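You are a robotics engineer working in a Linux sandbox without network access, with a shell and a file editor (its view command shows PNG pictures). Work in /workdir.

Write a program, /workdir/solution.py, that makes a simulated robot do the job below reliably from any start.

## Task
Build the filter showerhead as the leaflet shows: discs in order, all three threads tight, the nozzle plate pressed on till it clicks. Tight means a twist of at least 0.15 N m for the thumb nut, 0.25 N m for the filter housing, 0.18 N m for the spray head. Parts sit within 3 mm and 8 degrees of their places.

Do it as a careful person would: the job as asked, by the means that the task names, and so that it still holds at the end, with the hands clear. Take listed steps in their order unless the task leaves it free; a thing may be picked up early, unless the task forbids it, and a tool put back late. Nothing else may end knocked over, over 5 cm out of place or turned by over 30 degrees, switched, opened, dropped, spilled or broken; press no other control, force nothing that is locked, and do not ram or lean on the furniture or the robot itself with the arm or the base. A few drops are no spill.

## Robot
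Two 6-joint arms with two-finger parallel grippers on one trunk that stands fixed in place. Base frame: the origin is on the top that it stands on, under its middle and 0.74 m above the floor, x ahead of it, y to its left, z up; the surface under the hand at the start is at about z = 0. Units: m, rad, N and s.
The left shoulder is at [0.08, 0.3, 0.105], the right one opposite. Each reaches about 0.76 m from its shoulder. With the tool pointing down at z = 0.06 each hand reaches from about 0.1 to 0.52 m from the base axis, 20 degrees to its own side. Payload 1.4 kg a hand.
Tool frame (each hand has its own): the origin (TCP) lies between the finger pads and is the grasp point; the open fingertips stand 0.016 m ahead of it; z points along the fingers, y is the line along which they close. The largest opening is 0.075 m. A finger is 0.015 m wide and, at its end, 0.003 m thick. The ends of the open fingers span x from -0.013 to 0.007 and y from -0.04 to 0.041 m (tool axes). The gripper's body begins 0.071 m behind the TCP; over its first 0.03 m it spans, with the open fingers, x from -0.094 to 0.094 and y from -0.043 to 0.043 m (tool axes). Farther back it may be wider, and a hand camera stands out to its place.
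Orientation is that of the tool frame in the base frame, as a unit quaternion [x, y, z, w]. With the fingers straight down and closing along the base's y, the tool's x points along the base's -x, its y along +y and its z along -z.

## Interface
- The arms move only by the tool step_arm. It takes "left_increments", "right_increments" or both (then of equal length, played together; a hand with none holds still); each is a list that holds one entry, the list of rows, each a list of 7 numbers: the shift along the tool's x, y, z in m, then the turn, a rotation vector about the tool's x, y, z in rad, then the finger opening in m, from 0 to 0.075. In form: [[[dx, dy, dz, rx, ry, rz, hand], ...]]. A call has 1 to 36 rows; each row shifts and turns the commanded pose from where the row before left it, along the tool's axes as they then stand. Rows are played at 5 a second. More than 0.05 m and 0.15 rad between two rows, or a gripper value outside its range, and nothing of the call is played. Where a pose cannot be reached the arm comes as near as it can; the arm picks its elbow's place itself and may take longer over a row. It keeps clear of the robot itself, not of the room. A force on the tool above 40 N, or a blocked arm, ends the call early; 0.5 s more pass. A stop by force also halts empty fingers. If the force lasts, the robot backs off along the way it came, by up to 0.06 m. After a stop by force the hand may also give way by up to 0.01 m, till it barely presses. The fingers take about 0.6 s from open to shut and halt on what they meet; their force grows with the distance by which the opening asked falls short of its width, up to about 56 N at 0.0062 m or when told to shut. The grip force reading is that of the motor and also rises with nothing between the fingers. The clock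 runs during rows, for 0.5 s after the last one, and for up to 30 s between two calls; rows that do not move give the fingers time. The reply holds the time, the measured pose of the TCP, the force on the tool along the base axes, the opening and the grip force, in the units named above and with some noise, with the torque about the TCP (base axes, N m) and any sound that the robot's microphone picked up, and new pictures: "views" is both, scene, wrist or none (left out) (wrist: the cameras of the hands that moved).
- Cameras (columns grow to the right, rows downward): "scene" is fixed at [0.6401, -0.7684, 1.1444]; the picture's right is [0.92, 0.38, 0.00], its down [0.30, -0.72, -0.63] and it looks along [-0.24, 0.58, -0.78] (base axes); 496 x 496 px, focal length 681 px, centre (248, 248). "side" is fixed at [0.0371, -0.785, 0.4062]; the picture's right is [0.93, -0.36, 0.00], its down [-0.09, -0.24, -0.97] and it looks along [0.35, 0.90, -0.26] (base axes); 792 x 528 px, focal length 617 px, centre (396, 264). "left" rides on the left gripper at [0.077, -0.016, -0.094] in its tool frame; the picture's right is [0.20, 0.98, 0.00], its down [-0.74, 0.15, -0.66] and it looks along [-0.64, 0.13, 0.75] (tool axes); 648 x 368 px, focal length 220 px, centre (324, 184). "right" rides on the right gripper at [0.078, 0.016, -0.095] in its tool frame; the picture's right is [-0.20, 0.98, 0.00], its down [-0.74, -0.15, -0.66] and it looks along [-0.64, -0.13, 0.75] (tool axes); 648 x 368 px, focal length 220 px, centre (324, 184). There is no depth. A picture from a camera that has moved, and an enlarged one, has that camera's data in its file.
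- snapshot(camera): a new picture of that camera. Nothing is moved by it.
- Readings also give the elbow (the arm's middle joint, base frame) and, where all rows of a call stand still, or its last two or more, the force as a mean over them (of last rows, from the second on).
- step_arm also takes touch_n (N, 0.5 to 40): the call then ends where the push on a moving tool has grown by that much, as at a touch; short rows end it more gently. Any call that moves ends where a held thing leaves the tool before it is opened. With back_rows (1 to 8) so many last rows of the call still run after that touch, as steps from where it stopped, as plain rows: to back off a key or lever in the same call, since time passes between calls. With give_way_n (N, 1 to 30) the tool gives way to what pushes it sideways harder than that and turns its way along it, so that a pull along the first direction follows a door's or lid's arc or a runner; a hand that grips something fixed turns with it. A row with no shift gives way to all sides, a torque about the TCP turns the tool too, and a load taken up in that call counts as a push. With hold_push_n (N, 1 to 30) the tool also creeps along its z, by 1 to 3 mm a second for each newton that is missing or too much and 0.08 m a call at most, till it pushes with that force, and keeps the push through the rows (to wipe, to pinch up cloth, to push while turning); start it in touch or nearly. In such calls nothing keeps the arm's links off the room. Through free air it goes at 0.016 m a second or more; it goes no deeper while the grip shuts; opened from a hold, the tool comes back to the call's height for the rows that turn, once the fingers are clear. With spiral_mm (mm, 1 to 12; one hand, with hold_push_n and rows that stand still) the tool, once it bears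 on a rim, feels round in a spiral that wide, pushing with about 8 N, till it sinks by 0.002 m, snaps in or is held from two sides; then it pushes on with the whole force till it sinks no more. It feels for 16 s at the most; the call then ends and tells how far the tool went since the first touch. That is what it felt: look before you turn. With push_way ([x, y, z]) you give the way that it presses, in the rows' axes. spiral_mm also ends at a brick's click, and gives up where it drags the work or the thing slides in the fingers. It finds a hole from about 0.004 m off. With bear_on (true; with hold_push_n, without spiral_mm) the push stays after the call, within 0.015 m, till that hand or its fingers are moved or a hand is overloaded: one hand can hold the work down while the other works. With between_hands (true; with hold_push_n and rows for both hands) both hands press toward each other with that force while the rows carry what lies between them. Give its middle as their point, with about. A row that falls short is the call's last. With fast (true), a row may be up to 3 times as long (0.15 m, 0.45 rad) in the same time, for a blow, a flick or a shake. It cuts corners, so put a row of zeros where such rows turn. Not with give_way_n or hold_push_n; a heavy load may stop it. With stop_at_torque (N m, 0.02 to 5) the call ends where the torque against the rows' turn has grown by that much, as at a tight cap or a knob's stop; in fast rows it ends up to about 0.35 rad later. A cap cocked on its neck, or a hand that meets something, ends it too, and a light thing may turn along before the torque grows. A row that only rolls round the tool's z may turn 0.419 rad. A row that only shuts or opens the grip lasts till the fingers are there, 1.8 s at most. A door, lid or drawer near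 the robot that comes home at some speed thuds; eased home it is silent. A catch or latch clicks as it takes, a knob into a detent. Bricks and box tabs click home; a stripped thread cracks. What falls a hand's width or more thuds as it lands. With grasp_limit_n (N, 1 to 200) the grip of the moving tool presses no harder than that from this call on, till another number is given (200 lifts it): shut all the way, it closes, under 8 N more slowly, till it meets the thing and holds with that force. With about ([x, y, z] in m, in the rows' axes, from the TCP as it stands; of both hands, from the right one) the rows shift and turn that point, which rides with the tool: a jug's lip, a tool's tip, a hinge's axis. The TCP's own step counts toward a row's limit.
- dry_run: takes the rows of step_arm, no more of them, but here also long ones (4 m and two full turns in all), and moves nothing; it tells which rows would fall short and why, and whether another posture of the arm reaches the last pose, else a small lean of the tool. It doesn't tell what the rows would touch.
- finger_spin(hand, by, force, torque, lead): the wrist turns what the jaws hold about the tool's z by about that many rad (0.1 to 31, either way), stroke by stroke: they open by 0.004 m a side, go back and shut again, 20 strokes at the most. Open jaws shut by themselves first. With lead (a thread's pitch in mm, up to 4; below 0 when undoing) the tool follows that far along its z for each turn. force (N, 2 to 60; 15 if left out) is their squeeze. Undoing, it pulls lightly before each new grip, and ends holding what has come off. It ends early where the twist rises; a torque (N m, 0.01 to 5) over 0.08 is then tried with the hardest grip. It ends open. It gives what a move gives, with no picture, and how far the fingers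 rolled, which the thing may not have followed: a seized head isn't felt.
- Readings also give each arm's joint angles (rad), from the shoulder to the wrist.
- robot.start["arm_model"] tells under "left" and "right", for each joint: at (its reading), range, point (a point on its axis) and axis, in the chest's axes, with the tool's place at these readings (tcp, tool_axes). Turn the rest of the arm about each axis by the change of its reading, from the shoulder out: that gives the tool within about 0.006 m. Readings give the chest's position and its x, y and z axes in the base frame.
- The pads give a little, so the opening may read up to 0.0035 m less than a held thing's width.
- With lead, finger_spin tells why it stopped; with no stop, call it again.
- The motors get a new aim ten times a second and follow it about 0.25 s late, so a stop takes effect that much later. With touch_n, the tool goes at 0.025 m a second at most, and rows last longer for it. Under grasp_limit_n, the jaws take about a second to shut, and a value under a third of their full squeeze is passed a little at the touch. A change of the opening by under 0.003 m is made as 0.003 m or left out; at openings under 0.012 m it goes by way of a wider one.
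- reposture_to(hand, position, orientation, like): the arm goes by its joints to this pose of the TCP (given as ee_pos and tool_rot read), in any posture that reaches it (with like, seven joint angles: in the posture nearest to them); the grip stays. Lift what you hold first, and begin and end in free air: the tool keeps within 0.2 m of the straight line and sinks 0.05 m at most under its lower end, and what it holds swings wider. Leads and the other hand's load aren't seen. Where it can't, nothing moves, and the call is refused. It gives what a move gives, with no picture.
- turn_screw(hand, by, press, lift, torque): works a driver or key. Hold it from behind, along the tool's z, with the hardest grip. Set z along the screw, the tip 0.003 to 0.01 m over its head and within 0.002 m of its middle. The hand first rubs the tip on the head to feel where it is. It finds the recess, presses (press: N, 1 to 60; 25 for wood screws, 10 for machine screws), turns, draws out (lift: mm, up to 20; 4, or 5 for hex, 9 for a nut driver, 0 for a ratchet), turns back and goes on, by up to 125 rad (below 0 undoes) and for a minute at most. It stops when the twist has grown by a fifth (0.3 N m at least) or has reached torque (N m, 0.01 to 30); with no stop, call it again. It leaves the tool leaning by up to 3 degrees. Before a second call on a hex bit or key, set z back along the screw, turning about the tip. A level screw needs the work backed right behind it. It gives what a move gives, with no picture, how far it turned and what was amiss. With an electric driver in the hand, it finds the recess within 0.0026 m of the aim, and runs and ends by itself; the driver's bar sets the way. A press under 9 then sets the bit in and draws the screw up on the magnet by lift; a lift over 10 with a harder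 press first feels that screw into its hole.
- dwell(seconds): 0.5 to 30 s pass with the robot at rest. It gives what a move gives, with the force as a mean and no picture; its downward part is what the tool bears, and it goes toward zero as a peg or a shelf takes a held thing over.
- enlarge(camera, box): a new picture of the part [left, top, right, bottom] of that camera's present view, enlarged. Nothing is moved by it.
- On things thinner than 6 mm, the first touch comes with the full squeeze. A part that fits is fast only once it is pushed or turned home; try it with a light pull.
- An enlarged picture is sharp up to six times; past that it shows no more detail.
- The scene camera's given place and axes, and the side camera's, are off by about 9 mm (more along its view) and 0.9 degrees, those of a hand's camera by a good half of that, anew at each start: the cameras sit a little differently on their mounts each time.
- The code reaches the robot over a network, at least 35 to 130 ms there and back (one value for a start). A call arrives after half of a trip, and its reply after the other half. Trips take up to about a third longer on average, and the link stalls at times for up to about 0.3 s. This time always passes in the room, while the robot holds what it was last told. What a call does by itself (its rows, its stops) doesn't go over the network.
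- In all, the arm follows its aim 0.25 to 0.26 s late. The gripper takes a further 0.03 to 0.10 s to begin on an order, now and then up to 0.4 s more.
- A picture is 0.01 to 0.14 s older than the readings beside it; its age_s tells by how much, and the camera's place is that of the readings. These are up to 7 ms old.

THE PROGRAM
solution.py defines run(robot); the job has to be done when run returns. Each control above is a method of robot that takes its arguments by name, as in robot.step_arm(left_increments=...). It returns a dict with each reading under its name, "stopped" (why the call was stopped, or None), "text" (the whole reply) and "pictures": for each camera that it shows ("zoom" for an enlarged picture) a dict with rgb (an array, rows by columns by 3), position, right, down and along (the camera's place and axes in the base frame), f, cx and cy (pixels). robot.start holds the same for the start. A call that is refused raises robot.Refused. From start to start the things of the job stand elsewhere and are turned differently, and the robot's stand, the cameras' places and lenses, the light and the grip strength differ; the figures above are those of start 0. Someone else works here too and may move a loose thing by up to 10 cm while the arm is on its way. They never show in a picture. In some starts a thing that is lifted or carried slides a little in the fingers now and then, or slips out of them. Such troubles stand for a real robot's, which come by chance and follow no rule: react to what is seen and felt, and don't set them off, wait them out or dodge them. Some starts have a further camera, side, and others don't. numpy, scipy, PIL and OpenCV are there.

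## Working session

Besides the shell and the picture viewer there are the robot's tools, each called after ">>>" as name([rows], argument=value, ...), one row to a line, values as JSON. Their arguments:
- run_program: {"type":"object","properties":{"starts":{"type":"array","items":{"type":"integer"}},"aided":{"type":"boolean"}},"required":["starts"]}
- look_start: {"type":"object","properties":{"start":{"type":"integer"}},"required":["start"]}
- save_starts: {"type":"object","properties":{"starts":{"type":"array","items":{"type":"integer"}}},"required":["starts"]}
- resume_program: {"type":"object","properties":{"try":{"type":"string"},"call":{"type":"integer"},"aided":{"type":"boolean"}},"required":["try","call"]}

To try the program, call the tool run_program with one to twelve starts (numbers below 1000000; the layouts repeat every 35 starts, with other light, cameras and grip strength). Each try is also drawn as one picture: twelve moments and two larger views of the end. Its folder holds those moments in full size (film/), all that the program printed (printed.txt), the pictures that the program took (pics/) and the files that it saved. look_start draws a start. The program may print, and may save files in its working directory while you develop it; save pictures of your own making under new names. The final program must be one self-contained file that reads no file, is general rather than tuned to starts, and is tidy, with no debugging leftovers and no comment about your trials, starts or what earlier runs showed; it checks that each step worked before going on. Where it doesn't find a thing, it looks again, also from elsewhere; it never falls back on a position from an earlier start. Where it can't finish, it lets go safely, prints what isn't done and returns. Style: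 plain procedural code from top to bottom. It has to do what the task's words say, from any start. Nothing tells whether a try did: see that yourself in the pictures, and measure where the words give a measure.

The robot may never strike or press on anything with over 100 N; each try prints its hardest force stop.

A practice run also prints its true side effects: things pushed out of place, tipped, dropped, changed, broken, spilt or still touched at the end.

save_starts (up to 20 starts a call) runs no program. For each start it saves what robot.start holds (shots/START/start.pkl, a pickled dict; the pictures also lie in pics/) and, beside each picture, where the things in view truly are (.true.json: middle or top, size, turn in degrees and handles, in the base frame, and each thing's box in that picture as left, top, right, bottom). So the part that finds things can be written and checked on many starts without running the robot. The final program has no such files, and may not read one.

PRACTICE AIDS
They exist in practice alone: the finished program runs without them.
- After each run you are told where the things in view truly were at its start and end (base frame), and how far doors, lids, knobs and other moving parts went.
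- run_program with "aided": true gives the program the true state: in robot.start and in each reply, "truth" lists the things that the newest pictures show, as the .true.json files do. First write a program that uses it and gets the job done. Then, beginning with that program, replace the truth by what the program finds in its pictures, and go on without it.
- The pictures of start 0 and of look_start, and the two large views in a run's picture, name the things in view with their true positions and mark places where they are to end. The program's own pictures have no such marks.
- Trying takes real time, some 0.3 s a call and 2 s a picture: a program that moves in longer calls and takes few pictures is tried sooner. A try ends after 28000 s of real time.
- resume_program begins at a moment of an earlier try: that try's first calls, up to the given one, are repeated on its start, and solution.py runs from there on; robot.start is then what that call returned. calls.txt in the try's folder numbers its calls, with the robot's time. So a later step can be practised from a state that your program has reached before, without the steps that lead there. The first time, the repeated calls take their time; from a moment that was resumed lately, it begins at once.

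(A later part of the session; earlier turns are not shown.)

```bash
cd /workdir && cat src/c_plan.py src/d_see.py src/e_match.py src/dev.py
```

```text
# ---------------------------------------------------------------- keeping clear of things

def hand_balls(hand, gap):
    """Balls (x, y, z, radius) that cover the fingers, the gripper and its camera, in tool axes."""
    balls = []
    for s in (1, -1):
        for z, xs, out, radius in ((0.011, (0.002, -0.008), 0.0, 0.005), (-0.005, (0.001, -0.018), 0.004, 0.007),
                                   (-0.025, (-0.002, -0.02, -0.035), 0.008, 0.01),
                                   (-0.048, (-0.005, -0.03, -0.055, -0.078, -0.095), 0.011, 0.014)):
            balls += [(x, s * (gap / 2 + out), z, radius) for x in xs]
        balls += [(0.002, s * (gap / 2 + out), z, radius) for out, z, radius in ((0.003, 0.002, 0.006), (0.006, -0.014, 0.008), (0.013, -0.036, 0.01), (0.019, -0.05, 0.011), (0.01, -0.064, 0.011))]
    balls += [(x, y, -0.076, 0.019) for x in (-0.012, -0.047, -0.083) for y in (-0.027, 0, 0.027)]
    balls += [(-0.044, 0, z, 0.036) for z in (-0.1, -0.135, -0.17)]
    balls += [(x, -0.14 * SIDE[hand] * (x + 0.044), -0.105, radius)
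              for x, radius in ((0, 0.013), (0.025, 0.013), (0.05, 0.013), (0.085, 0.016))]
    return np.array(balls)


def arm_balls(hand, q, gap, carried=()):
    """Middles and radii of balls that cover an arm (the first ten), its hand and what it carries."""
    points, frames = chain(hand, true_joints(hand, q, errors[hand]))
    knee = points[2] + frames[2] @ [-0.06, 0, 0.03]
    arm = [points[1] + part * (points[2] - points[1]) for part in (0.3, 0.55, 0.8, 1)]
    arm += [knee + part * (points[3] - knee) for part in (0, 0.25, 0.5, 0.75, 1)]
    arm.append(points[4] + frames[3] @ [-0.06, 0, 0])
    balls = np.vstack([hand_balls(hand, gap), *carried])
    middles = np.concatenate([np.stack(arm, -2), points[6][..., None, :] + balls[:, :3] @ np.swapaxes(frames[5], -1, -2)], -2)
    return foot(hand) + errors[hand][FOOT] + (middles - foot(hand)) @ rot(errors[hand][LEAN]).T, np.r_[[0.045] * 9, 0.04, balls[:, 3]]


def post(p, radius, top, half=(0, 0), yaw=0.0):
    """An obstacle: a rectangle on the table, widened by a radius, up to a height."""
    return p[0], p[1], radius, top, *half, np.cos(yaw), np.sin(yaw)


def beside(points, posts):
    """How far points lie beside each post, seen from above."""
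    x, y = points[..., None, 0] - posts[:, 0], points[..., None, 1] - posts[:, 1]
    along, across = abs(x * posts[:, 6] + y * posts[:, 7]) - posts[:, 4], abs(y * posts[:, 6] - x * posts[:, 7]) - posts[:, 5]
    return np.hypot(np.maximum(along, 0), np.maximum(across, 0)) + np.minimum(np.maximum(along, across), 0) - posts[:, 2]


def obstacles(*ignored):
    plates = [post(foot(hand) + errors[hand][FOOT], 0, 0.022, (0.038, 0.102)) for hand in SIDE]
    return np.array(plates + [row for name, thing in things.items() if name not in ignored for row in thing["posts"]])


def rooms(hand, q, posts, gap, carried=(), floor=0.0):
    """The room between each ball of an arm and the floor, the posts and the robot; the fingertips may reach the floor."""
    middles, radii = arm_balls(hand, q, gap, carried)
    across = beside(middles, posts)
    above = middles[..., None, 2] - posts[:, 3]
    room = np.where((across > 0) & (above > 0), np.hypot(across, above), np.maximum(across, above)).min(-1)
    room = np.minimum(room, middles[..., 2] - floor + 0.01 * (radii < 0.009))
    others, sizes = arm_balls(OTHER[hand], joints(OTHER[hand]), opening[OTHER[hand]], load[OTHER[hand]])
    fixed = np.vstack([np.c_[others, sizes + 0.012], MAST, [(*foot(OTHER[hand])[:2], z, 0.07) for z in (0.02, 0.09)]])
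    room = np.minimum(room, (cdist(middles.reshape(-1, 3), fixed[:, :3]) - fixed[:, 3]).min(-1).reshape(room.shape))
    own = np.concatenate([middles[..., :3, :], np.broadcast_to(foot(hand) - [[0, 0, 0.08], [0, 0, 0.01]], q.shape[:-1] + (2, 3))], -2)
    room[..., 10:] = np.minimum(room[..., 10:], norm(middles[..., 10:, None, :] - own[..., None, :, :]).min(-1) - 0.06)
    return room - radii, radii < 0.009


def clearance(hand, q, posts, floor=0.0):
    return rooms(hand, q, posts, opening[hand], load[hand], floor)[0].min(-1)


def awkwardness(hand, p, axes, posts, gap):
    """How near joint ends and obstacles come along runs of tool poses: 0 if they are far, infinite if they are met."""
    q = joints_for(hand, p, np.broadcast_to(axes, p.shape + (3,)))
    ease = np.zeros(p.shape[:-2] + (3,))
    ease[..., 0] = slack(q).min(-1) / 0.25
    able = ease[..., 0] > 0.15
    if able.any():
        room, tips = rooms(hand, q[able], posts, gap)
        ease[able, 1:] = np.c_[room[..., ~tips].min((-1, -2)) / 0.02, room[..., tips].min((-1, -2)) / 0.008 + 0.2]
    return np.where(ease.min(-1) > 0.15, (np.maximum(1 - ease, 0) ** 2).sum(-1), np.inf)


def route(a, b, room):
    """Joint postures from a to b with free straight moves between them; None if none is found."""
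    ends = np.array([a, b])
    tight = room(ends) - 0.003

    def free(x, y):
        q = np.linspace(x, y, int(np.abs(y - x).max() / 0.04) + 3)
        need = np.minimum(0.025, (tight + 0.06 * np.abs(q[:, None] - ends).max(-1)).min(-1))
        return (room(q) > need).all()

    if free(a, b):
        return [a, b]
    dice, trees = np.random.RandomState(1), [[[a]], [[b]]]
    for count in range(900):
        tree, rest = trees[count % 2], trees[1 - count % 2]
        middle = a + (b - a) * dice.rand()
        wish = np.clip(middle + 0.4 * dice.rand() * (REST - middle) * [0, 1, 1, 1, 0, 0] + 0.4 * dice.randn(6), LOW + 0.08, HIGH - 0.08)
        branch = min(tree, key=lambda path: np.abs(path[-1] - wish).sum())
        q = branch[-1] + (wish - branch[-1]) * min(1, dice.choice([0.2, 0.6]) / np.abs(wish - branch[-1]).max())
        if not free(branch[-1], q):
            continue
        tree.append(branch + [q])
        meeting = min(rest, key=lambda path: np.abs(path[-1] - q).sum())
        if free(meeting[-1], q):
            path = (tree[-1] + meeting[::-1])[::1 - 2 * (count % 2)]
            short, i = [a], 0
            while i < len(path) - 1:
                i = next(j for j in range(len(path) - 1, i, -1) if j == i + 1 or free(path[i], path[j]))
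                short.append(path[i])
            return short
    return None


def travel(hand, q):
    """Takes an arm to a posture on a way that touches nothing."""
    for _ in range(3):
        if np.abs(joints(hand) - q).max() < 0.03 and abs(width(hand) - opening[hand]) * (not len(load[hand])) < 0.003:
            return
        posts = obstacles(*[held["name"]] if len(load[hand]) else [])
        corners = route(joints(hand), q, lambda x: clearance(hand, x, posts, 0.05))
        if corners is None:
            raise Trouble(f"no free way for the {hand} arm")
        path = []
        for a, b in zip(corners, corners[1:]):
            p, axes = forward(hand, np.linspace(a, b, 11))
            spin = norm(rotvec(np.swapaxes(axes[:-1], 1, 2) @ axes[1:])).max()
            count = int(10 * max(norm(np.diff(p, axis=0)).max() / 0.038, spin / 0.12, np.abs(b - a).max() / 1.5)) + 1
            part = np.r_[0.4, np.arange(1, count), count - 0.4, count] / count if count > 1 else np.array([0.5, 1])
            path += list(a + part[:, None] * (b - a))
        if follow(hand, path, rest=1) and np.abs(joints(hand) - q).max() < 0.05:
            return
        rebase(hand)
    raise Trouble(f"the {hand} arm was stopped on its way")


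# ---------------------------------------------------------------- pictures

def camera_axes(picture):
    return Rotation.from_matrix(np.array([picture["right"], picture["down"], picture["along"]]).T).as_matrix()


def camera_at(hand, p, axes, e=None):
    """The place and axes of a hand's camera for a tool pose."""
    e = errors[hand] if e is None else e
    offset, mounted = state["mount"][hand]
    return p + axes @ (offset + e[MOUNT]), axes @ rot(e[SKEW]) @ mounted


def view_of(hand, picture):
    """A hand camera's picture, with the joint readings at which it was taken."""
    return placed({"hand": hand, "q": joints(hand), "gap": width(hand), "other": (joints(OTHER[hand]), width(OTHER[hand])),
                   "rgb": np.asarray(picture["rgb"]),
                   "f": picture["f"], "c": np.array([picture["cx"], picture["cy"]]) - 0.5})


def placed(view):
    """Sets where the camera really was, by the present knowledge of the arm."""
    view["p"], view["R"] = camera_at(view["hand"], *true_pose(view["hand"], view["q"]))
    return view


def project(view, points):
    local = (points - view["p"]) @ view["R"]
    return view["c"] + view["f"] * local[..., :2] / np.maximum(local[..., 2:], 1e-3)


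def rays(view, pixels):
    flat = (np.asarray(pixels) - view["c"]) / view["f"]
    return unit(np.concatenate([flat, np.ones(flat.shape[:-1] + (1,))], -1) @ view["R"].T)


def snapshot(hand):
    return view_of(hand, command("snapshot", camera=hand)["pictures"][hand])


def close_up(hand, point, radius):
    """An enlarged picture of what lies within a radius of a point."""
    f, size = state["lens"][hand]
    p, axes = camera_at(hand, *pose(hand))
    local = (point - p) @ axes
    depth = max(local[2], 0.03)
    half = np.clip(f * radius * norm(local) / depth ** 2, size[1] / 12, size[1] / 2) * size / size[1]
    corner = np.clip(size / 2 + f * local[:2] / depth - half, 0, size - 2 * half)
    box = [int(v) for v in (*corner, *(corner + 2 * half))]
    return view_of(hand, command("enlarge", camera=hand, box=box)["pictures"]["zoom"])


def begin(robot):
    """Takes in the robot's first readings."""
    state.update(robot=robot, reply=robot.start, mount={}, lens={})
    for hand in SIDE:
        errors[hand], opening[hand], load[hand] = USUAL.copy(), WIDE, ()
        aim[hand] = p, axes = forward(hand, joints(hand))
        picture = robot.start["pictures"][hand]
        state["mount"][hand] = (np.array(picture["position"]) - p) @ axes, axes.T @ camera_axes(picture)
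        state["lens"][hand] = picture["f"], np.array(np.shape(picture["rgb"])[1::-1])


# ---------------------------------------------------------------- matching outlines of round things

def frame(axis):
    """Axes whose z is the given one."""
    x = unit(np.cross([0, 1, 0] if abs(axis[1]) < 0.9 else [1, 0, 0], axis))
    return np.array([x, np.cross(axis, x), axis]).T


def hidden(shape, points, eye):
    """Which points the round body with this profile (radius, height) hides from the eye."""
    a, b = shape[:-1], shape[1:]
    way, far = unit(eye - points), norm(eye - points)[:, None]
    x, y, z, dx, dy, dz = (column[:, None] for column in (*points.T, *way.T))
    flat = np.abs(b[:, 1] - a[:, 1]) < 1e-6
    with np.errstate(all="ignore"):
        t = (a[flat, 1] - z) / dz
        r = np.hypot(x + t * dx, y + t * dy)
        covered = ((t > 0.0007) & (t < far) & ((r - a[flat, 0]) * (r - b[flat, 0]) < 0)).any(1)
        a, b = a[~flat], b[~flat]
        slope = (b[:, 0] - a[:, 0]) / (b[:, 1] - a[:, 1])
        r, dr = a[:, 0] - 2e-5 + slope * (z - a[:, 1]), slope * dz
        square, linear = dx * dx + dy * dy - dr * dr, x * dx + y * dy - r * dr
        root = np.sqrt(linear * linear - square * (x * x + y * y - r * r))
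        for t in ((root - linear) / square, (-root - linear) / square):
            covered |= ((t > 0.0007) & (t < far) & ((z + t * dz - a[:, 1]) * (z + t * dz - b[:, 1]) < 0)).any(1)
    return covered


def outline(shape, eye, gap):
    """Points on the visible rims and flanks of a round body, and the way the line runs at each."""
    points, ways = [], []
    for i, (r, z, sharp) in enumerate(shape):
        if r > 0:
            angle = np.linspace(0, 2 * np.pi, max(16, int(2 * np.pi * r / gap)), endpoint=False)
            out = eye[0] * np.cos(angle) + eye[1] * np.sin(angle) - r
            facing = [dz * out > dr * (eye[2] - z) for dr, dz, _ in np.diff(shape[max(i - 1, 0):i + 2], axis=0)]
            angle = angle[(facing[0] != facing[-1]) | (sharp > 0)]
            points.append(np.c_[r * np.cos(angle), r * np.sin(angle), 0 * angle + z])
            ways.append(np.c_[-np.sin(angle), np.cos(angle), 0 * angle])
    for (r0, z0, _), (r1, z1, _) in zip(shape, shape[1:]):
        cosine = (r0 + (r1 - r0) * (eye[2] - z0) / (z1 - z0)) / norm(eye[:2]) if z1 - z0 > 0.0012 else 1
        if abs(cosine) < 1:
            count = max(2, int((z1 - z0) / gap))
            for angle in np.arctan2(eye[1], eye[0]) + np.array([1, -1]) * np.arccos(cosine):
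                a, b = (np.array([r * np.cos(angle), r * np.sin(angle), z]) for r, z in ((r0, z0), (r1, z1)))
                points.append(a + (np.arange(count)[:, None] + 0.5) / count * (b - a))
                ways.append(np.tile(unit(b - a), (count, 1)))
    points, ways = np.vstack(points), np.vstack(ways)
    seen = ~hidden(shape, points, eye)
    return points[seen], ways[seen]


def inside(view, pixels, border=3):
    return ((pixels > border) & (pixels < np.array(view["rgb"].shape[1::-1]) - 1 - border)).all(-1)


def behind_robot(view, points, trim):
    """Which points the robot, made a little thinner, hides from a view."""
    if "robot" not in view:
        hand = view["hand"]
        own = np.column_stack(arm_balls(hand, view["q"], view["gap"]))[np.r_[:10, 10 + np.flatnonzero(hand_balls(hand, WIDE)[:, 2] > -0.09)]]
        view["robot"] = np.vstack([own, np.column_stack(arm_balls(OTHER[hand], *view["other"])), MAST * [1, 1, 1, 0.8],
                                   [(*foot(h)[:2], z, 0.04) for h in SIDE for z in (0.045, 0.105)]]) - [*view["p"], 0]
    middles, radii = view["robot"][:, :3], view["robot"][:, 3] - trim
    along = unit(points - view["p"]) @ middles.T
    return ((along > 0) & (along < norm(points - view["p"])[..., None]) & (norm(middles) ** 2 - along ** 2 < radii ** 2)).any(-1)


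def contour(view, thing):
    """The outline of a round thing, flattened along its dent if it has one: its points from its foot, and their normals in the picture."""
    shape, p, axes, dent = thing["shape"], thing["p"], frame(thing["axis"]), thing.get("dent", np.zeros(3))
    eye = (view["p"] - p) @ axes
    if not inside(view, project(view, p + shape[:, 1:2] * thing["axis"]), -view["f"] * 0.04 / norm(eye)).any():
        return np.zeros((0, 3)), np.zeros((0, 2))
    points, ways = np.array(outline(shape, eye, max(2.5 * norm(eye) / view["f"], 0.0006))) @ axes.T @ (np.eye(3) - np.outer(unit(dent), dent))
    pixels = project(view, p + points)
    along = unit(project(view, p + points + 1e-4 * ways) - pixels)
    seen = inside(view, pixels) & ~behind_robot(view, p + points, 0.001) & (points @ thing["axis"] > thing.get("from", -1))
    if "tower" in view:
        seen &= ~hidden(view["tower"]["shape"], p + points - view["tower"]["p"], view["p"] - view["tower"]["p"])
    return points[seen], np.c_[along[:, 1], -along[:, 0]][seen]


def sample(image, pixels, how=cv2.INTER_LINEAR):
    grid = np.clip(pixels, -9, 9999).reshape(-1, pixels.shape[-2], 2).astype(np.float32)
    values = cv2.remap(image, grid, None, how, borderMode=cv2.BORDER_REPLICATE)
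    return values.reshape(pixels.shape[:-1] + image.shape[2:])


def soft(view):
    if "soft" not in view:
        view["soft"] = cv2.GaussianBlur(np.sqrt(view["rgb"].astype(np.float32) / 255), (0, 0), 0.7)
    return view["soft"]


def best_shift(view, pixels, normals, reach):
    """The shift, of up to about so many pixels, that lays an outline best on edges that run its way."""
    if "grain" not in view:
        x, y = (cv2.Sobel(soft(view), -1, k, 1 - k) / 8 for k in (1, 0))
        view["grain"] = np.dstack([(x * x - y * y).sum(-1), (2 * x * y).sum(-1)]) / ((x * x + y * y).sum(-1, keepdims=True) + 1e-4)
    grain = cv2.GaussianBlur(view["grain"], (0, 0), reach / 22)
    shifts = np.stack(np.meshgrid(*[np.linspace(-reach, reach, 31)] * 2), -1).reshape(-1, 2)
    doubled = np.c_[normals[:, 0] ** 2 - normals[:, 1] ** 2, 2 * normals[:, 0] * normals[:, 1]]
    scores = np.einsum("snk,nk->s", sample(grain, shifts[:, None] + pixels), doubled)
    return shifts[(scores * (1 - 0.25 * (norm(shifts) / reach) ** 2)).argmax()]


def edges(view, pixels, normals, reach):
    """The clearest edge near each pixel along its normal, and how much to trust it."""
    steps = np.arange(-reach - 1, reach + 1.01, 0.5)
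    across = pixels[:, None] + steps[:, None] * normals[:, None]
    along = np.c_[-normals[:, 1], normals[:, 0]][:, None]
    strip = sum(sample(soft(view), across + k * along, cv2.INTER_CUBIC) for k in (-1.5, 0, 1.5)) / 3
    slope = norm(np.gradient(strip, 0.5, axis=1))
    peaks = (slope[:, 1:-1] >= slope[:, :-2]) & (slope[:, 1:-1] > slope[:, 2:])
    best = (peaks * np.sqrt(slope[:, 1:-1]) * np.exp(-0.5 * (steps[1:-1] / reach) ** 2)).argmax(1) + 1
    a, b, c = (slope[np.arange(len(pixels)), best + k] for k in (-1, 0, 1))
    offset = np.where(peaks.any(1), steps[best] + 0.25 * (a - c) / np.minimum(a - 2 * b + c, -1e-9), 0)
    return pixels + offset[:, None] * normals, peaks.any(1) * np.clip(b / 0.03, 0, 1)


# ---- development only
import pickle, time, os, resource
np.set_printoptions(precision=4,suppress=True,linewidth=200)
rad=np.radians
_command=command
def say(*a): open('log.txt','a').write(' '.join(str(x) for x in a)+'\n')
def command(name,**kw):
    r=_command(name,**kw); state['n']=state.get('n',0)+1
    if r.get('stopped'): say('STOP',state['n'],r['stopped'][:150])
    for l in r["text"].split("\n") if name!="dry_run" else []:
        if ('sound' in l or 'heard' in l or 'reach' in l or 'commanded' in l) and not l.startswith('stopped'): say('  TEXT',state['n'],l[:200])
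    for t in r.get('truth',[]) or []: state.setdefault('truth',{})[t['name']]=t
    return r
SLIM=('hand','other','q','gap','f','c','rgb','p','R','tower')
def slim(v): return {k:x for k,x in v.items() if k in SLIM}
def checkpoint(tag):
    s={k:v for k,v in state.items() if k not in('robot','views')}
    for h in SIDE:
        if ('tips',h) in s: s['tips',h]=({k:x for k,x in state['tips',h][0].items() if k in('hand','q','gap','f','c')},state['tips',h][1])
    s['reply']={k:v for k,v in state['reply'].items() if k!='pictures'}
    if 'views' in state and state.get('saved') is not state['views']:
        state['viewfile']=s['viewfile']=f'views_{state["n"]}.pkl'; pickle.dump([slim(v) for v in state['views']],open(s['viewfile'],'wb')); state['saved']=state['views']
    s.pop('saved',None)
    pickle.dump((s,errors,aim,opening,load,things,held,built),open(f'ck_{tag.replace(" ","_")}.pkl','wb')); say('== checkpoint',tag,'call',state['n'],'t',state['reply']['t'],'cpu',round(time.process_time()),'MB',resource.getrusage(resource.RUSAGE_SELF).ru_maxrss//1024,'wall',round(time.time())%100000)
def done_with(tag):
    if tag=='survey': say(' '.join(f"{n[:4]}:{t.get('sure',0)*100:.0f}" for n,t in things.items()))
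    checkpoint(tag)
def restore(robot,path):
    s,*rest=pickle.load(open('/workdir/runs/'+path,'rb')); state.update(s,robot=robot)
    for a,b in zip((errors,aim,opening,load,things,held),rest): a.update(b)
    if len(rest)>6: built[:]=rest[6]; state['views']=pickle.load(open('/workdir/runs/'+os.path.dirname(path)+'/'+s['viewfile'],'rb'))
def status(h):
    return f"n{state['n']} F {reading(h,'ft_force')} w {width(h)} g {reading(h,'grasp_force')}"
TN={'first mesh':'mesh','second mesh':'mesh','housing':'filter housing','seal':'housing seal','washer':'rubber','copper disc':'copper','clay disc':'clay','zeolite disc':'zeo','carbon disc':'carb','calcium disc':'calc'}
def trace(tag,view,objs,text,first=(),n=None):
    if n is None: say(' ',tag,state['n'],text)
    os.makedirs('views',exist_ok=True)
    pickle.dump(dict(slim(view),objs=objs,first=first,text=text,errors=dict(errors),cast=state.get(('cast',view['hand']))),open(f'views/{state["n"]:04d}_{"" if n is None else "%02d_"%n}{tag}.pkl','wb'))
def truth(name,h=None):
    if 'truth' not in state: return
    r=command('step_arm',left_increments=[still('left',1)],views='both')
    for t in r.get('truth',[]):
        if t['name'].startswith(TN.get(name,name)):
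            say('  TRUE',name,np.round(np.array(t['centre'])*1000).astype(int),'tilt',t['tilt'],'yaw',t['yaw'],'size',t['size'])
def resume(robot,table):
    t=robot.start['t']; path=min(table,key=lambda k:abs(table[k]-t))
    restore(robot,path); state['reply']=robot.start
    for h in SIDE: opening[h]=round(width(h),4) if width(h)<0.07 else WIDE; load[h]=(); rebase(h)
    say('resumed',path); return path
def show(*heads):
    print(''.join(l[:150] for l in open('log.txt') if l.strip().startswith(heads)))
```

```bash
cd /workdir && cat src/j_take.py
```

```text
# ---------------------------------------------------------------- taking a part

def fitting(entry, lands, seat, tips, beyond, grip, tilts):
    return {"entry": entry / 1000, "lands": lands / 1000, "seat": seat / 1000, "tips": tips / 1000, "beyond": beyond / 1000,
            "grip": grip, "tilts": np.radians(tilts)}


# The parts in the leaflet's order. Heights (mm) of a part's foot where it meets the tower, where it is let go and where it ends up;
# how far the fingertips stand over its foot and beyond its middle; the grip in N; the tilts of the hand that suit it.
PARTS = {
    "seal": fitting(74, 79, 60, 1.3, 0, 12, (48, 45, 42)),
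    "first mesh": fitting(168, 74, 74, 1.2, 0.5, 15, (42,)),
    "copper disc": fitting(168, 82, 82, 1.5, 1, 15, (38, 42)),
    "calcium disc": fitting(168, 95, 95, 1.5, 1, 15, (34, 38, 30, 42)),
    "carbon disc": fitting(168, 108, 108, 1.5, 1, 15, (34, 38, 30, 42)),
    "clay disc": fitting(168, 121, 121, 1.5, 1, 15, (34, 38, 30, 42)),
    "zeolite disc": fitting(168, 134, 134, 1.5, 1, 15, (34, 38, 30, 42)),
    "second mesh": fitting(168, 147, 147, 1.2, 0.5, 15, (34, 38, 30, 42)),
    "thumb nut": fitting(168, 164, 155, 3.5, 1.5, 30, (38, 42, 34, 30)),
    "housing": fitting(155, 70.7, 65.2, 70, 10, 30, (60, 66, 72, 78, 84, 90)),
    "flow limiter": fitting(196, 187, 185, 11.5, 1, 10, (42, 46, 38, 34, 30)),
    "washer": fitting(205, 208, 196.2, 1, 0, 3, (42, 46, 50, 38, 34, 30)),
    "spray head": fitting(201, 188, 183, 39, 4, 30, (50, 55, 45, 60, 40)),
    "nozzle plate": fitting(245, 238.2, 236.7, 1.5, 1, 15, (42, 38, 34)),
}
# For each thread: the twist (N m) that is asked for, and that at which running it down ends.
THREADS = {"thumb nut": (0.15, 0.22), "housing": (0.25, 0.28), "spray head": (0.18, 0.22)}
# For each rubber ring: its colour, the opening of the fingers that push it home, and their force (N).
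RINGS = {"seal": ("ruby", 0.0515, 9), "washer": ("soot", 0.0152, 3)}
# How far the axis of a long part is from upright when it lies on its side.
LYING = {"housing": np.pi / 2, "flow limiter": np.pi / 2, "spray head": 1.27}
PITCH = 0.0016
CORNER = np.array([0.007, 0, 0.016])
HEADINGS = np.radians(np.arange(-180, 180, 6))


def size_of(name):
    """The radius and height of a part."""
    return KINDS[name][1][:, :2].max(0)


def span_of(name):
    """The width of what the fingers close on, and how far its middle lies beside the part's: the seal is taken by its wall."""
    inner, outer = KINDS[name][1][0, 0], size_of(name)[0]
    return (outer - inner, (outer + inner) / 2) if name == "seal" else (2 * outer, 0)


def gap_for(name):
    return min(WIDE, span_of(name)[0] + (0.01 if name == "seal" else 0.016))


def tower_at(height):
    return np.array([*things["stand"]["p"][:2], height])


def hold_pose(name, p, axis, heading, tilt):
    """The tool pose that holds a part whose foot is at p.

    A ring overhangs its rest, so there the fingers reach under it; they grip higher where the camera would meet the table."""
    axes = frame(axis) @ tool_axes(heading, tilt)
    way = 1 if tilt > -0.5 else -1
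    beyond = way * (PARTS[name]["beyond"] + 0.008 * (way * tilt - np.clip(way * tilt, 0.5, 1.05)))
    tips = -0.001 if name in RINGS and 0.012 < p[2] < 0.025 and axis[2] > 0.93 else PARTS[name]["tips"]
    if axis[2] > 0.99:
        tips = max(tips, min(0.022 + 0.078 * np.sin(tilt) - 0.121 * np.cos(tilt) - p[2], 0.6 * size_of(name)[1]))
    return p + apply(frame(axis) @ turn(2, heading), [beyond, span_of(name)[1], tips - 0.012 * min(np.sin(tilt), 0)]) - axes @ CORNER, axes


def ways_up(hand, p):
    """Points on a long and on a short way up from the table; far out, they slant toward the arm."""
    out = (p - foot(hand))[..., None, :] * [1, 1, 0]
    slant = np.clip((norm(out)[..., None] - 0.52) / 0.1, 0, 1) * unit(out)
    way = np.c_[[0, 0.02, 0.045, 0.075]] * UP - np.c_[[0, 0, 0.012, 0.03]] * slant
    return p[..., None, None, :] + np.stack([way, 0.55 * way], -3)


def way_costs(hand, name, p, axes):
    return awkwardness(hand, ways_up(hand, p), axes[..., None, None, :, :], obstacles(name), gap_for(name)) + [0, 0.5]


def way_up(hand, name, p, axes):
    return ways_up(hand, p)[way_costs(hand, name, p, axes).argmin()]


def clear_height(name):
    """The height of a part's foot at which it is well above the tower."""
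    return max(PARTS[name]["entry"], 0.168) + 0.02


def around_tower(name):
    """The obstacles for a hand that works on the tower."""
    posts = obstacles(name)
    return posts[(norm(posts[:, :2] - tower_at(0)[:2]) > 0.01) | (posts[:, 4] > 0)]


def heading_costs(hand, name, p, axes, gap):
    """How awkward each heading is for going down the tower; the tool poses are those for height 0."""
    heights = np.linspace(PARTS[name]["seat"], clear_height(name), 4)
    cost = awkwardness(hand, p[:, None] + heights[:, None] * UP, axes[:, None], around_tower(name), gap)
    return cost + 0.2 * abs((HEADINGS - bearing(hand, tower_at(0)) + np.pi) % (2 * np.pi) - np.pi)


def best_at_tower(hand, name, tilt):
    """How awkward it is to put a part on the tower with this hand and tilt, and the best heading for it."""
    cost = heading_costs(hand, name, *hold_pose(name, tower_at(0), UP, HEADINGS, tilt), gap_for(name))
    return cost.min(), HEADINGS[cost.argmin()]


def best_on_table(hand, thing, tilt):
    """How awkward it is to take a thing where it lies with this hand and tilt, and the best heading for it."""
    name = thing["name"]
    p, axes = hold_pose(name, thing["p"], thing["axis"], HEADINGS, tilt)
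    roll = abs(axes[:, 2, 1])
    level = roll < 0.4
    cost = way_costs(hand, name, p[level], axes[level]).min(-1) + 4 * roll[level]
    cost += 0.2 * (tilt < 0) + 0.05 * (1 + unit(axes[level, :2, 0]) @ unit(thing["p"] - foot(hand))[:2])
    cost += sum(0.3 * np.maximum(np.cos(HEADINGS[level] - grasp[2]), 0) ** 4 for grasp in tried if grasp[0] == name)
    return cost.min(), HEADINGS[level][cost.argmin()]


def choose_grasp(thing, uses):
    """The cost, hand, tilt and heading of the best way to take a thing, among uses given as cost, hand and tilt."""
    best = np.inf, None, None, None
    for use, hand, tilt in sorted(uses):
        if use < best[0]:
            cost, heading = best_on_table(hand, thing, tilt)
            best = (use + cost, hand, tilt, heading) if use + cost < best[0] else best
    return best


def uses_at_tower(name):
    """The cost, hand and tilt of each way to hold a part at the tower; one that has toppled is taken more from its side."""
    tilts = np.r_[PARTS[name]["tilts"], np.radians([66, 74, 82, 90] if things[name]["axis"][2] < 0.7 and name != "housing" else [])]
    return [(best_at_tower(hand, name, tilt)[0] + 0.03 * rank, hand, tilt) for hand in SIDE for rank, tilt in enumerate(tilts)]


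def resting(name, place, lean, yaw):
    """A part with its middle over a place, leaning toward a yaw."""
    thing, axis = thing_at(name, np.zeros(6)), turn(2, yaw) @ turn(1, lean) @ UP
    height = ground(place) - (thing["shape"][:, :2] @ [-np.sin(lean), np.cos(lean)]).min()
    thing.update(p=np.r_[place[:2] - axis[:2] * size_of(name)[1] / 2, height], axis=axis)
    return dict(thing, play=(0.005, 0.002, thing["play"][2] or 0.15 * (lean > 0)))


def free_places(name, lean):
    """A part as it would lie at various free places of the table."""
    places = np.stack(np.meshgrid(np.arange(0.2, 0.56, 0.02), np.arange(-0.36, 0.37, 0.02)), -1).reshape(-1, 2)
    room, laid = beside(places, obstacles(name)).min(1) - max(size_of(name) * [1, 0.5]), []
    around = np.c_[places, np.zeros(len(places))][:, None] + hoop(35, 0)
    room[share(state["views"], "table", around).mean(-1) < 0.5] = 0
    while room.max() > 0.015 and len(laid) < 120:
        place = places[room.argmax()]
        room[norm(places - place) < 0.07] = 0
        laid += [resting(name, place, lean, yaw) for yaw in np.radians(np.arange(-90, 91, 30) if lean else [0])]
    return laid


def choose_shift(thing, uses):
    """The cost, hand, tilt and heading of the best way to move a thing to an easier place, and the thing as it will lie there."""
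    lean = LYING.get(thing["name"], 0) * (thing["axis"][2] < 0.7)
    tilts = np.radians(np.r_[70:131:10, -110:-49:10] if lean else np.r_[-20:41:10, 44, 47, 50, 52])
    picks = sorted((*best_on_table(hand, thing, tilt), hand, tilt) for hand in SIDE for tilt in tilts)[:4]
    best = np.inf, None, None, None, None
    for laid in free_places(thing["name"], lean):
        cost, hand, tilt, _ = choose_grasp(laid, [(cost, hand, tilt) for cost, _, hand, tilt in picks])
        if cost < best[0]:
            cost += choose_grasp(laid, [use for use in uses if use[0] + cost < best[0]])[0]
        if cost < best[0]:
            best = cost, hand, tilt, best_on_table(hand, thing, tilt)[1], laid
    return best


def best_fit(guesses, views, reach, clear=0.55):
    """The guess that fits the views best once it is refined, and how sure that is; a clear fit ends the search."""
    sure = []
    while len(sure) < len(guesses) and max(sure, default=0) < clear:
        sure.append(min(refine([guesses[len(sure)]], [view], (reach, 3, 1.5, 0.7))[0] for view in views) - 0.02 * bool(sure))
    return guesses[np.argmax(sure)], max(sure)


def seen_closely(hand, thing, reach, least):
    """The thing as a close look from this hand shows it, or None if it is not within reach (mm) of its place."""
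    view = close_up(hand, middle_of(thing), max(size_of(thing["name"]) * [1, 0.5]) + reach / 1000)
    guesses = [dict(thing, play=(reach / 2000, 0.003, thing["play"][2]))]
    guesses += [dict(guesses[0], p=thing["p"] + farther * unit(thing["p"] - view["p"]), axis=UP if thing["axis"][2] > 0.97 else thing["axis"])
                for farther in (-reach / 2000, 0, reach / 2000)]
    seen, sure = best_fit(guesses, [view], reach)
    trace("look", view, [seen], f"{thing['name']} {sure:.2f} {np.round((seen['p'] - thing['p']) * 1000, 1)} {np.round(seen['axis'], 2)}", [thing])  # dev
    return seen if sure > least else None


def holding(hand, name):
    span = span_of(name)[0]
    return (span / 5 if name in RINGS else span - 0.007) < width(hand) < span + 0.003


def grip(hand, name, force):
    """Closes the fingers on a part and tells whether they hold it."""
    fingers(hand, 0, force)
    send(hand, still(hand, 3))
    return holding(hand, name)


def keep_in_hand(hand, thing):
    """Notes how a thing sits in a hand."""
    p, axes = pose(hand)
    held.clear()
    held.update(thing, hand=hand, p=(thing["p"] - p) @ axes, axis=thing["axis"] @ axes)
    radius, height = size_of(thing["name"])
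    load[hand] = [(*(held["p"] + along * held["axis"]), radius) for along in np.linspace(min(radius, height / 2), max(height - radius, height / 2), 3)]


def in_hand(hand):
    p, axes = pose(hand)
    thing = dict(held, p=p + axes @ held["p"], axis=axes @ held["axis"])
    return dict(thing, dent=axes[:, 1] * max(0.96 - width(hand) / span_of("washer")[0], 0)) if held["name"] == "washer" else thing


def let_go(hand):
    load[hand] = ()
    fingers(hand, gap_for(held["name"]), step=0.0031)


def lift(hand, way, axes):
    """Takes the hand up from the table along a way."""
    corners = [pose(hand)] + [(point, axes) for point in way[1:2] if point[2] > pose(hand)[0][2]] + [(way[-1], axes)]
    follow(hand, np.vstack([joints_for(hand, *line(a, b, 0.012)) for a, b in zip(corners, corners[1:])]))


def take(name, hand, tilt, heading, least):
    """Picks a part up if its outline fits at least so well at its place; tells whether it came along."""
    thing = things[name]
    fingers(hand, gap_for(name))
    p, axes = hold_pose(name, thing["p"], thing["axis"], heading, tilt)
    way = way_up(hand, name, p, axes) - p
    travel(hand, joints_for(hand, p + way[-1], axes))
    for reach in (12, 5):
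        thing = seen_closely(hand, thing, reach, least)
        if thing is None:
            lift(hand, p + way, axes)
            return False
        p, axes = hold_pose(name, thing["p"], thing["axis"], heading, tilt)
        if reach > 5:
            near = p + (size_of(name)[1] * abs(thing["axis"][2]) / 4 + 0.018) * UP
            glide(hand, near + 0.002 * UP, axes, 0.01)
            settle(hand, near, axes, 0.001, 4)
    note(thing)
    sink(hand, p, axes, 0.009)
    say("  at", np.round((pose(hand)[0] - p) * 1000, 1))  # dev
    gripped = grip(hand, name, PARTS[name]["grip"])
    say("  grip", status(hand))  # dev
    at, turned = pose(hand)
    keep_in_hand(hand, dict(thing, p=thing["p"] - ((middle_of(thing) - at) @ turned[:, 1] + span_of(name)[1]) * turned[:, 1]))
    tried.append((name, hand, heading))
    if not gripped:
        let_go(hand)
    lift(hand, p + way, axes)
    if gripped and not holding(hand, name):
        raise Trouble(f"the {name} did not come along")
    return gripped


def carry_pose(hand, goal, axes=None, axis=UP):
    """The tool pose, with about these axes, at which the held part has its foot at the goal and this axis."""
    axes = pose(hand)[1] if axes is None else axes
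    lean = np.cross(axes @ held["axis"], axis)
    axes = rot(unit(lean) * np.arcsin(norm(lean))) @ axes
    return goal - axes @ held["p"], axes


def lay_down(hand, laid, tilt):
    """Puts the held part on the table, to lie as given."""
    axes = hold_pose(laid["name"], laid["p"], laid["axis"], best_on_table(hand, laid, tilt)[1], tilt)[1]
    p, axes = carry_pose(hand, laid["p"], axes, laid["axis"])
    way = way_up(hand, laid["name"], p, axes) - p
    travel(hand, joints_for(hand, p + way[-1], axes))
    glide(hand, p + 0.015 * UP, axes)
    sink(hand, p - 0.002 * UP, axes, 0.009)
    let_go(hand)
    note(laid)
    lift(hand, p + way, axes)


def put_aside(hand):
    """Lays the held part on the handiest free place of the table."""
    tilt = np.arctan2(-held["axis"][0], -held["axis"][2])
    places = free_places(held["name"], LYING.get(held["name"], 0) * (abs(tilt) > 1.1 or held["name"] == "housing"))
    ways = [(best_on_table(hand, laid, tilt - less)[0] + 5 * less, less, laid) for laid in places for less in (0, 0.15)]
    cost, less, laid = min(ways, key=lambda way: way[0], default=(np.inf, 0, None))
    if np.isinf(cost):
        raise Trouble(f"there is no place to lay the {held['name']} down")
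    held["axis"] = turn(1, -less) @ held["axis"]
    lay_down(hand, laid, tilt - less)


def resting_ways(thing):
    """The ways in which a part may have come to rest where it is sighted."""
    name, place = thing["name"], middle_of(thing)
    leans = [LYING[name]] if name in LYING else [0.35, 0.75, 1.5]
    toppled = [resting(name, place, lean, yaw) for lean in leans for yaw in np.radians(np.arange(0, 360, 10 + 10 * len(leans)))]
    return [thing] if name == "housing" else [resting(name, place, 0, 0)] + toppled


def looks_at(place, distance, radius):
    """Pictures of a place from two sides, as far as the arms get there."""
    views = []
    for hand in sorted(SIDE, key=lambda hand: norm(place - foot(hand))):
        for swing in (-0.7, 0.7):
            if len(views) < 2 and look_at(hand, place, 0.2, distance, swing, more_posts=[post(place, 0.04, 0.065)]):
                views.append(close_up(hand, place, radius))
        travel(hand, REST)
    return views


def find_again(name, place):
    """Looks for a part near a place, then all over the table, and makes sure of it from close by; tells whether it is found."""
    marks, (radius, height) = MARKS[KINDS[name][0]][0][0][0, 2], size_of(name)
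    drops = {marks - min(level, height) for level in (marks, radius)}
    for swing in (None, 0, -0.15):
        if swing is None:
            views, around = looks_at(place * [1, 1, 0], 0.3, 1), (place, 0.18)
        else:
            views, around = sweep("left", swing) + sweep("right", swing), (TABLE, 0.62)
        found = [thing for drop in drops if views for thing in sightings(name, views, *around, obstacles(name, "board", "stand", *RINGS), drop)]
        for sighted in sorted(found, key=lambda thing: -thing["sure"])[:3]:
            say("  sighted", swing, round(sighted["sure"], 2), np.round(middle_of(sighted) * 1000))  # dev
            ways = resting_ways(sighted)
            close = looks_at(middle_of(ways[0]), 0.16, max(radius, height / 2) + 0.02) if sighted["sure"] > 0.35 else []
            thing, sure = best_fit(ways, close, 10, 0.65) if close else (None, 0)
            for k, view in enumerate(close): trace("again", view, [thing], f"{name} {sure:.2f}", n=k)  # dev
            if close: say("  found", round(sure, 2), np.round(middle_of(thing) * 1000), thing["axis"].round(2))  # dev
            if sure > (0.34 if name == "housing" else 0.44):
                note(thing)
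                return True
    return False


def fetch(name):
    """Takes a part in a way that suits the tower, by way of an easier place if need be; gives the hand and its tilt."""
    shifted = False
    for count in range(6):
        uses = uses_at_tower(name)
        cost, hand, tilt, heading = choose_grasp(things[name], uses)
        shift = choose_shift(things[name], uses) if cost > 0.6 and not shifted or np.isinf(cost) else (np.inf,)
        laid = None
        say(name, hand, round(cost, 2), "shift", shift[:2])  # dev
        if shift[0] + 0.2 < cost:
            cost, hand, tilt, heading, laid = shift
        if np.isinf(cost):
            raise Trouble(f"neither hand can take the {name}")
        travel(OTHER[hand], REST)
        say("  take", np.degrees([tilt, heading]).round(), np.round(things[name]["p"] * 1000), np.round(things[name]["axis"], 2))  # dev
        if not take(name, hand, tilt, heading, max((0.38 if name == "housing" else 0.44) - 0.04 * count, 0.3)):
            if not find_again(name, middle_of(things[name])):
                raise Missing(f"the {name} is nowhere to be seen")
        elif laid is None:
            return hand, tilt
        else:
            lay_down(hand, laid, tilt)
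            travel(hand, REST)
            shifted = True
    raise Trouble(f"the {name} could not be picked up")
```

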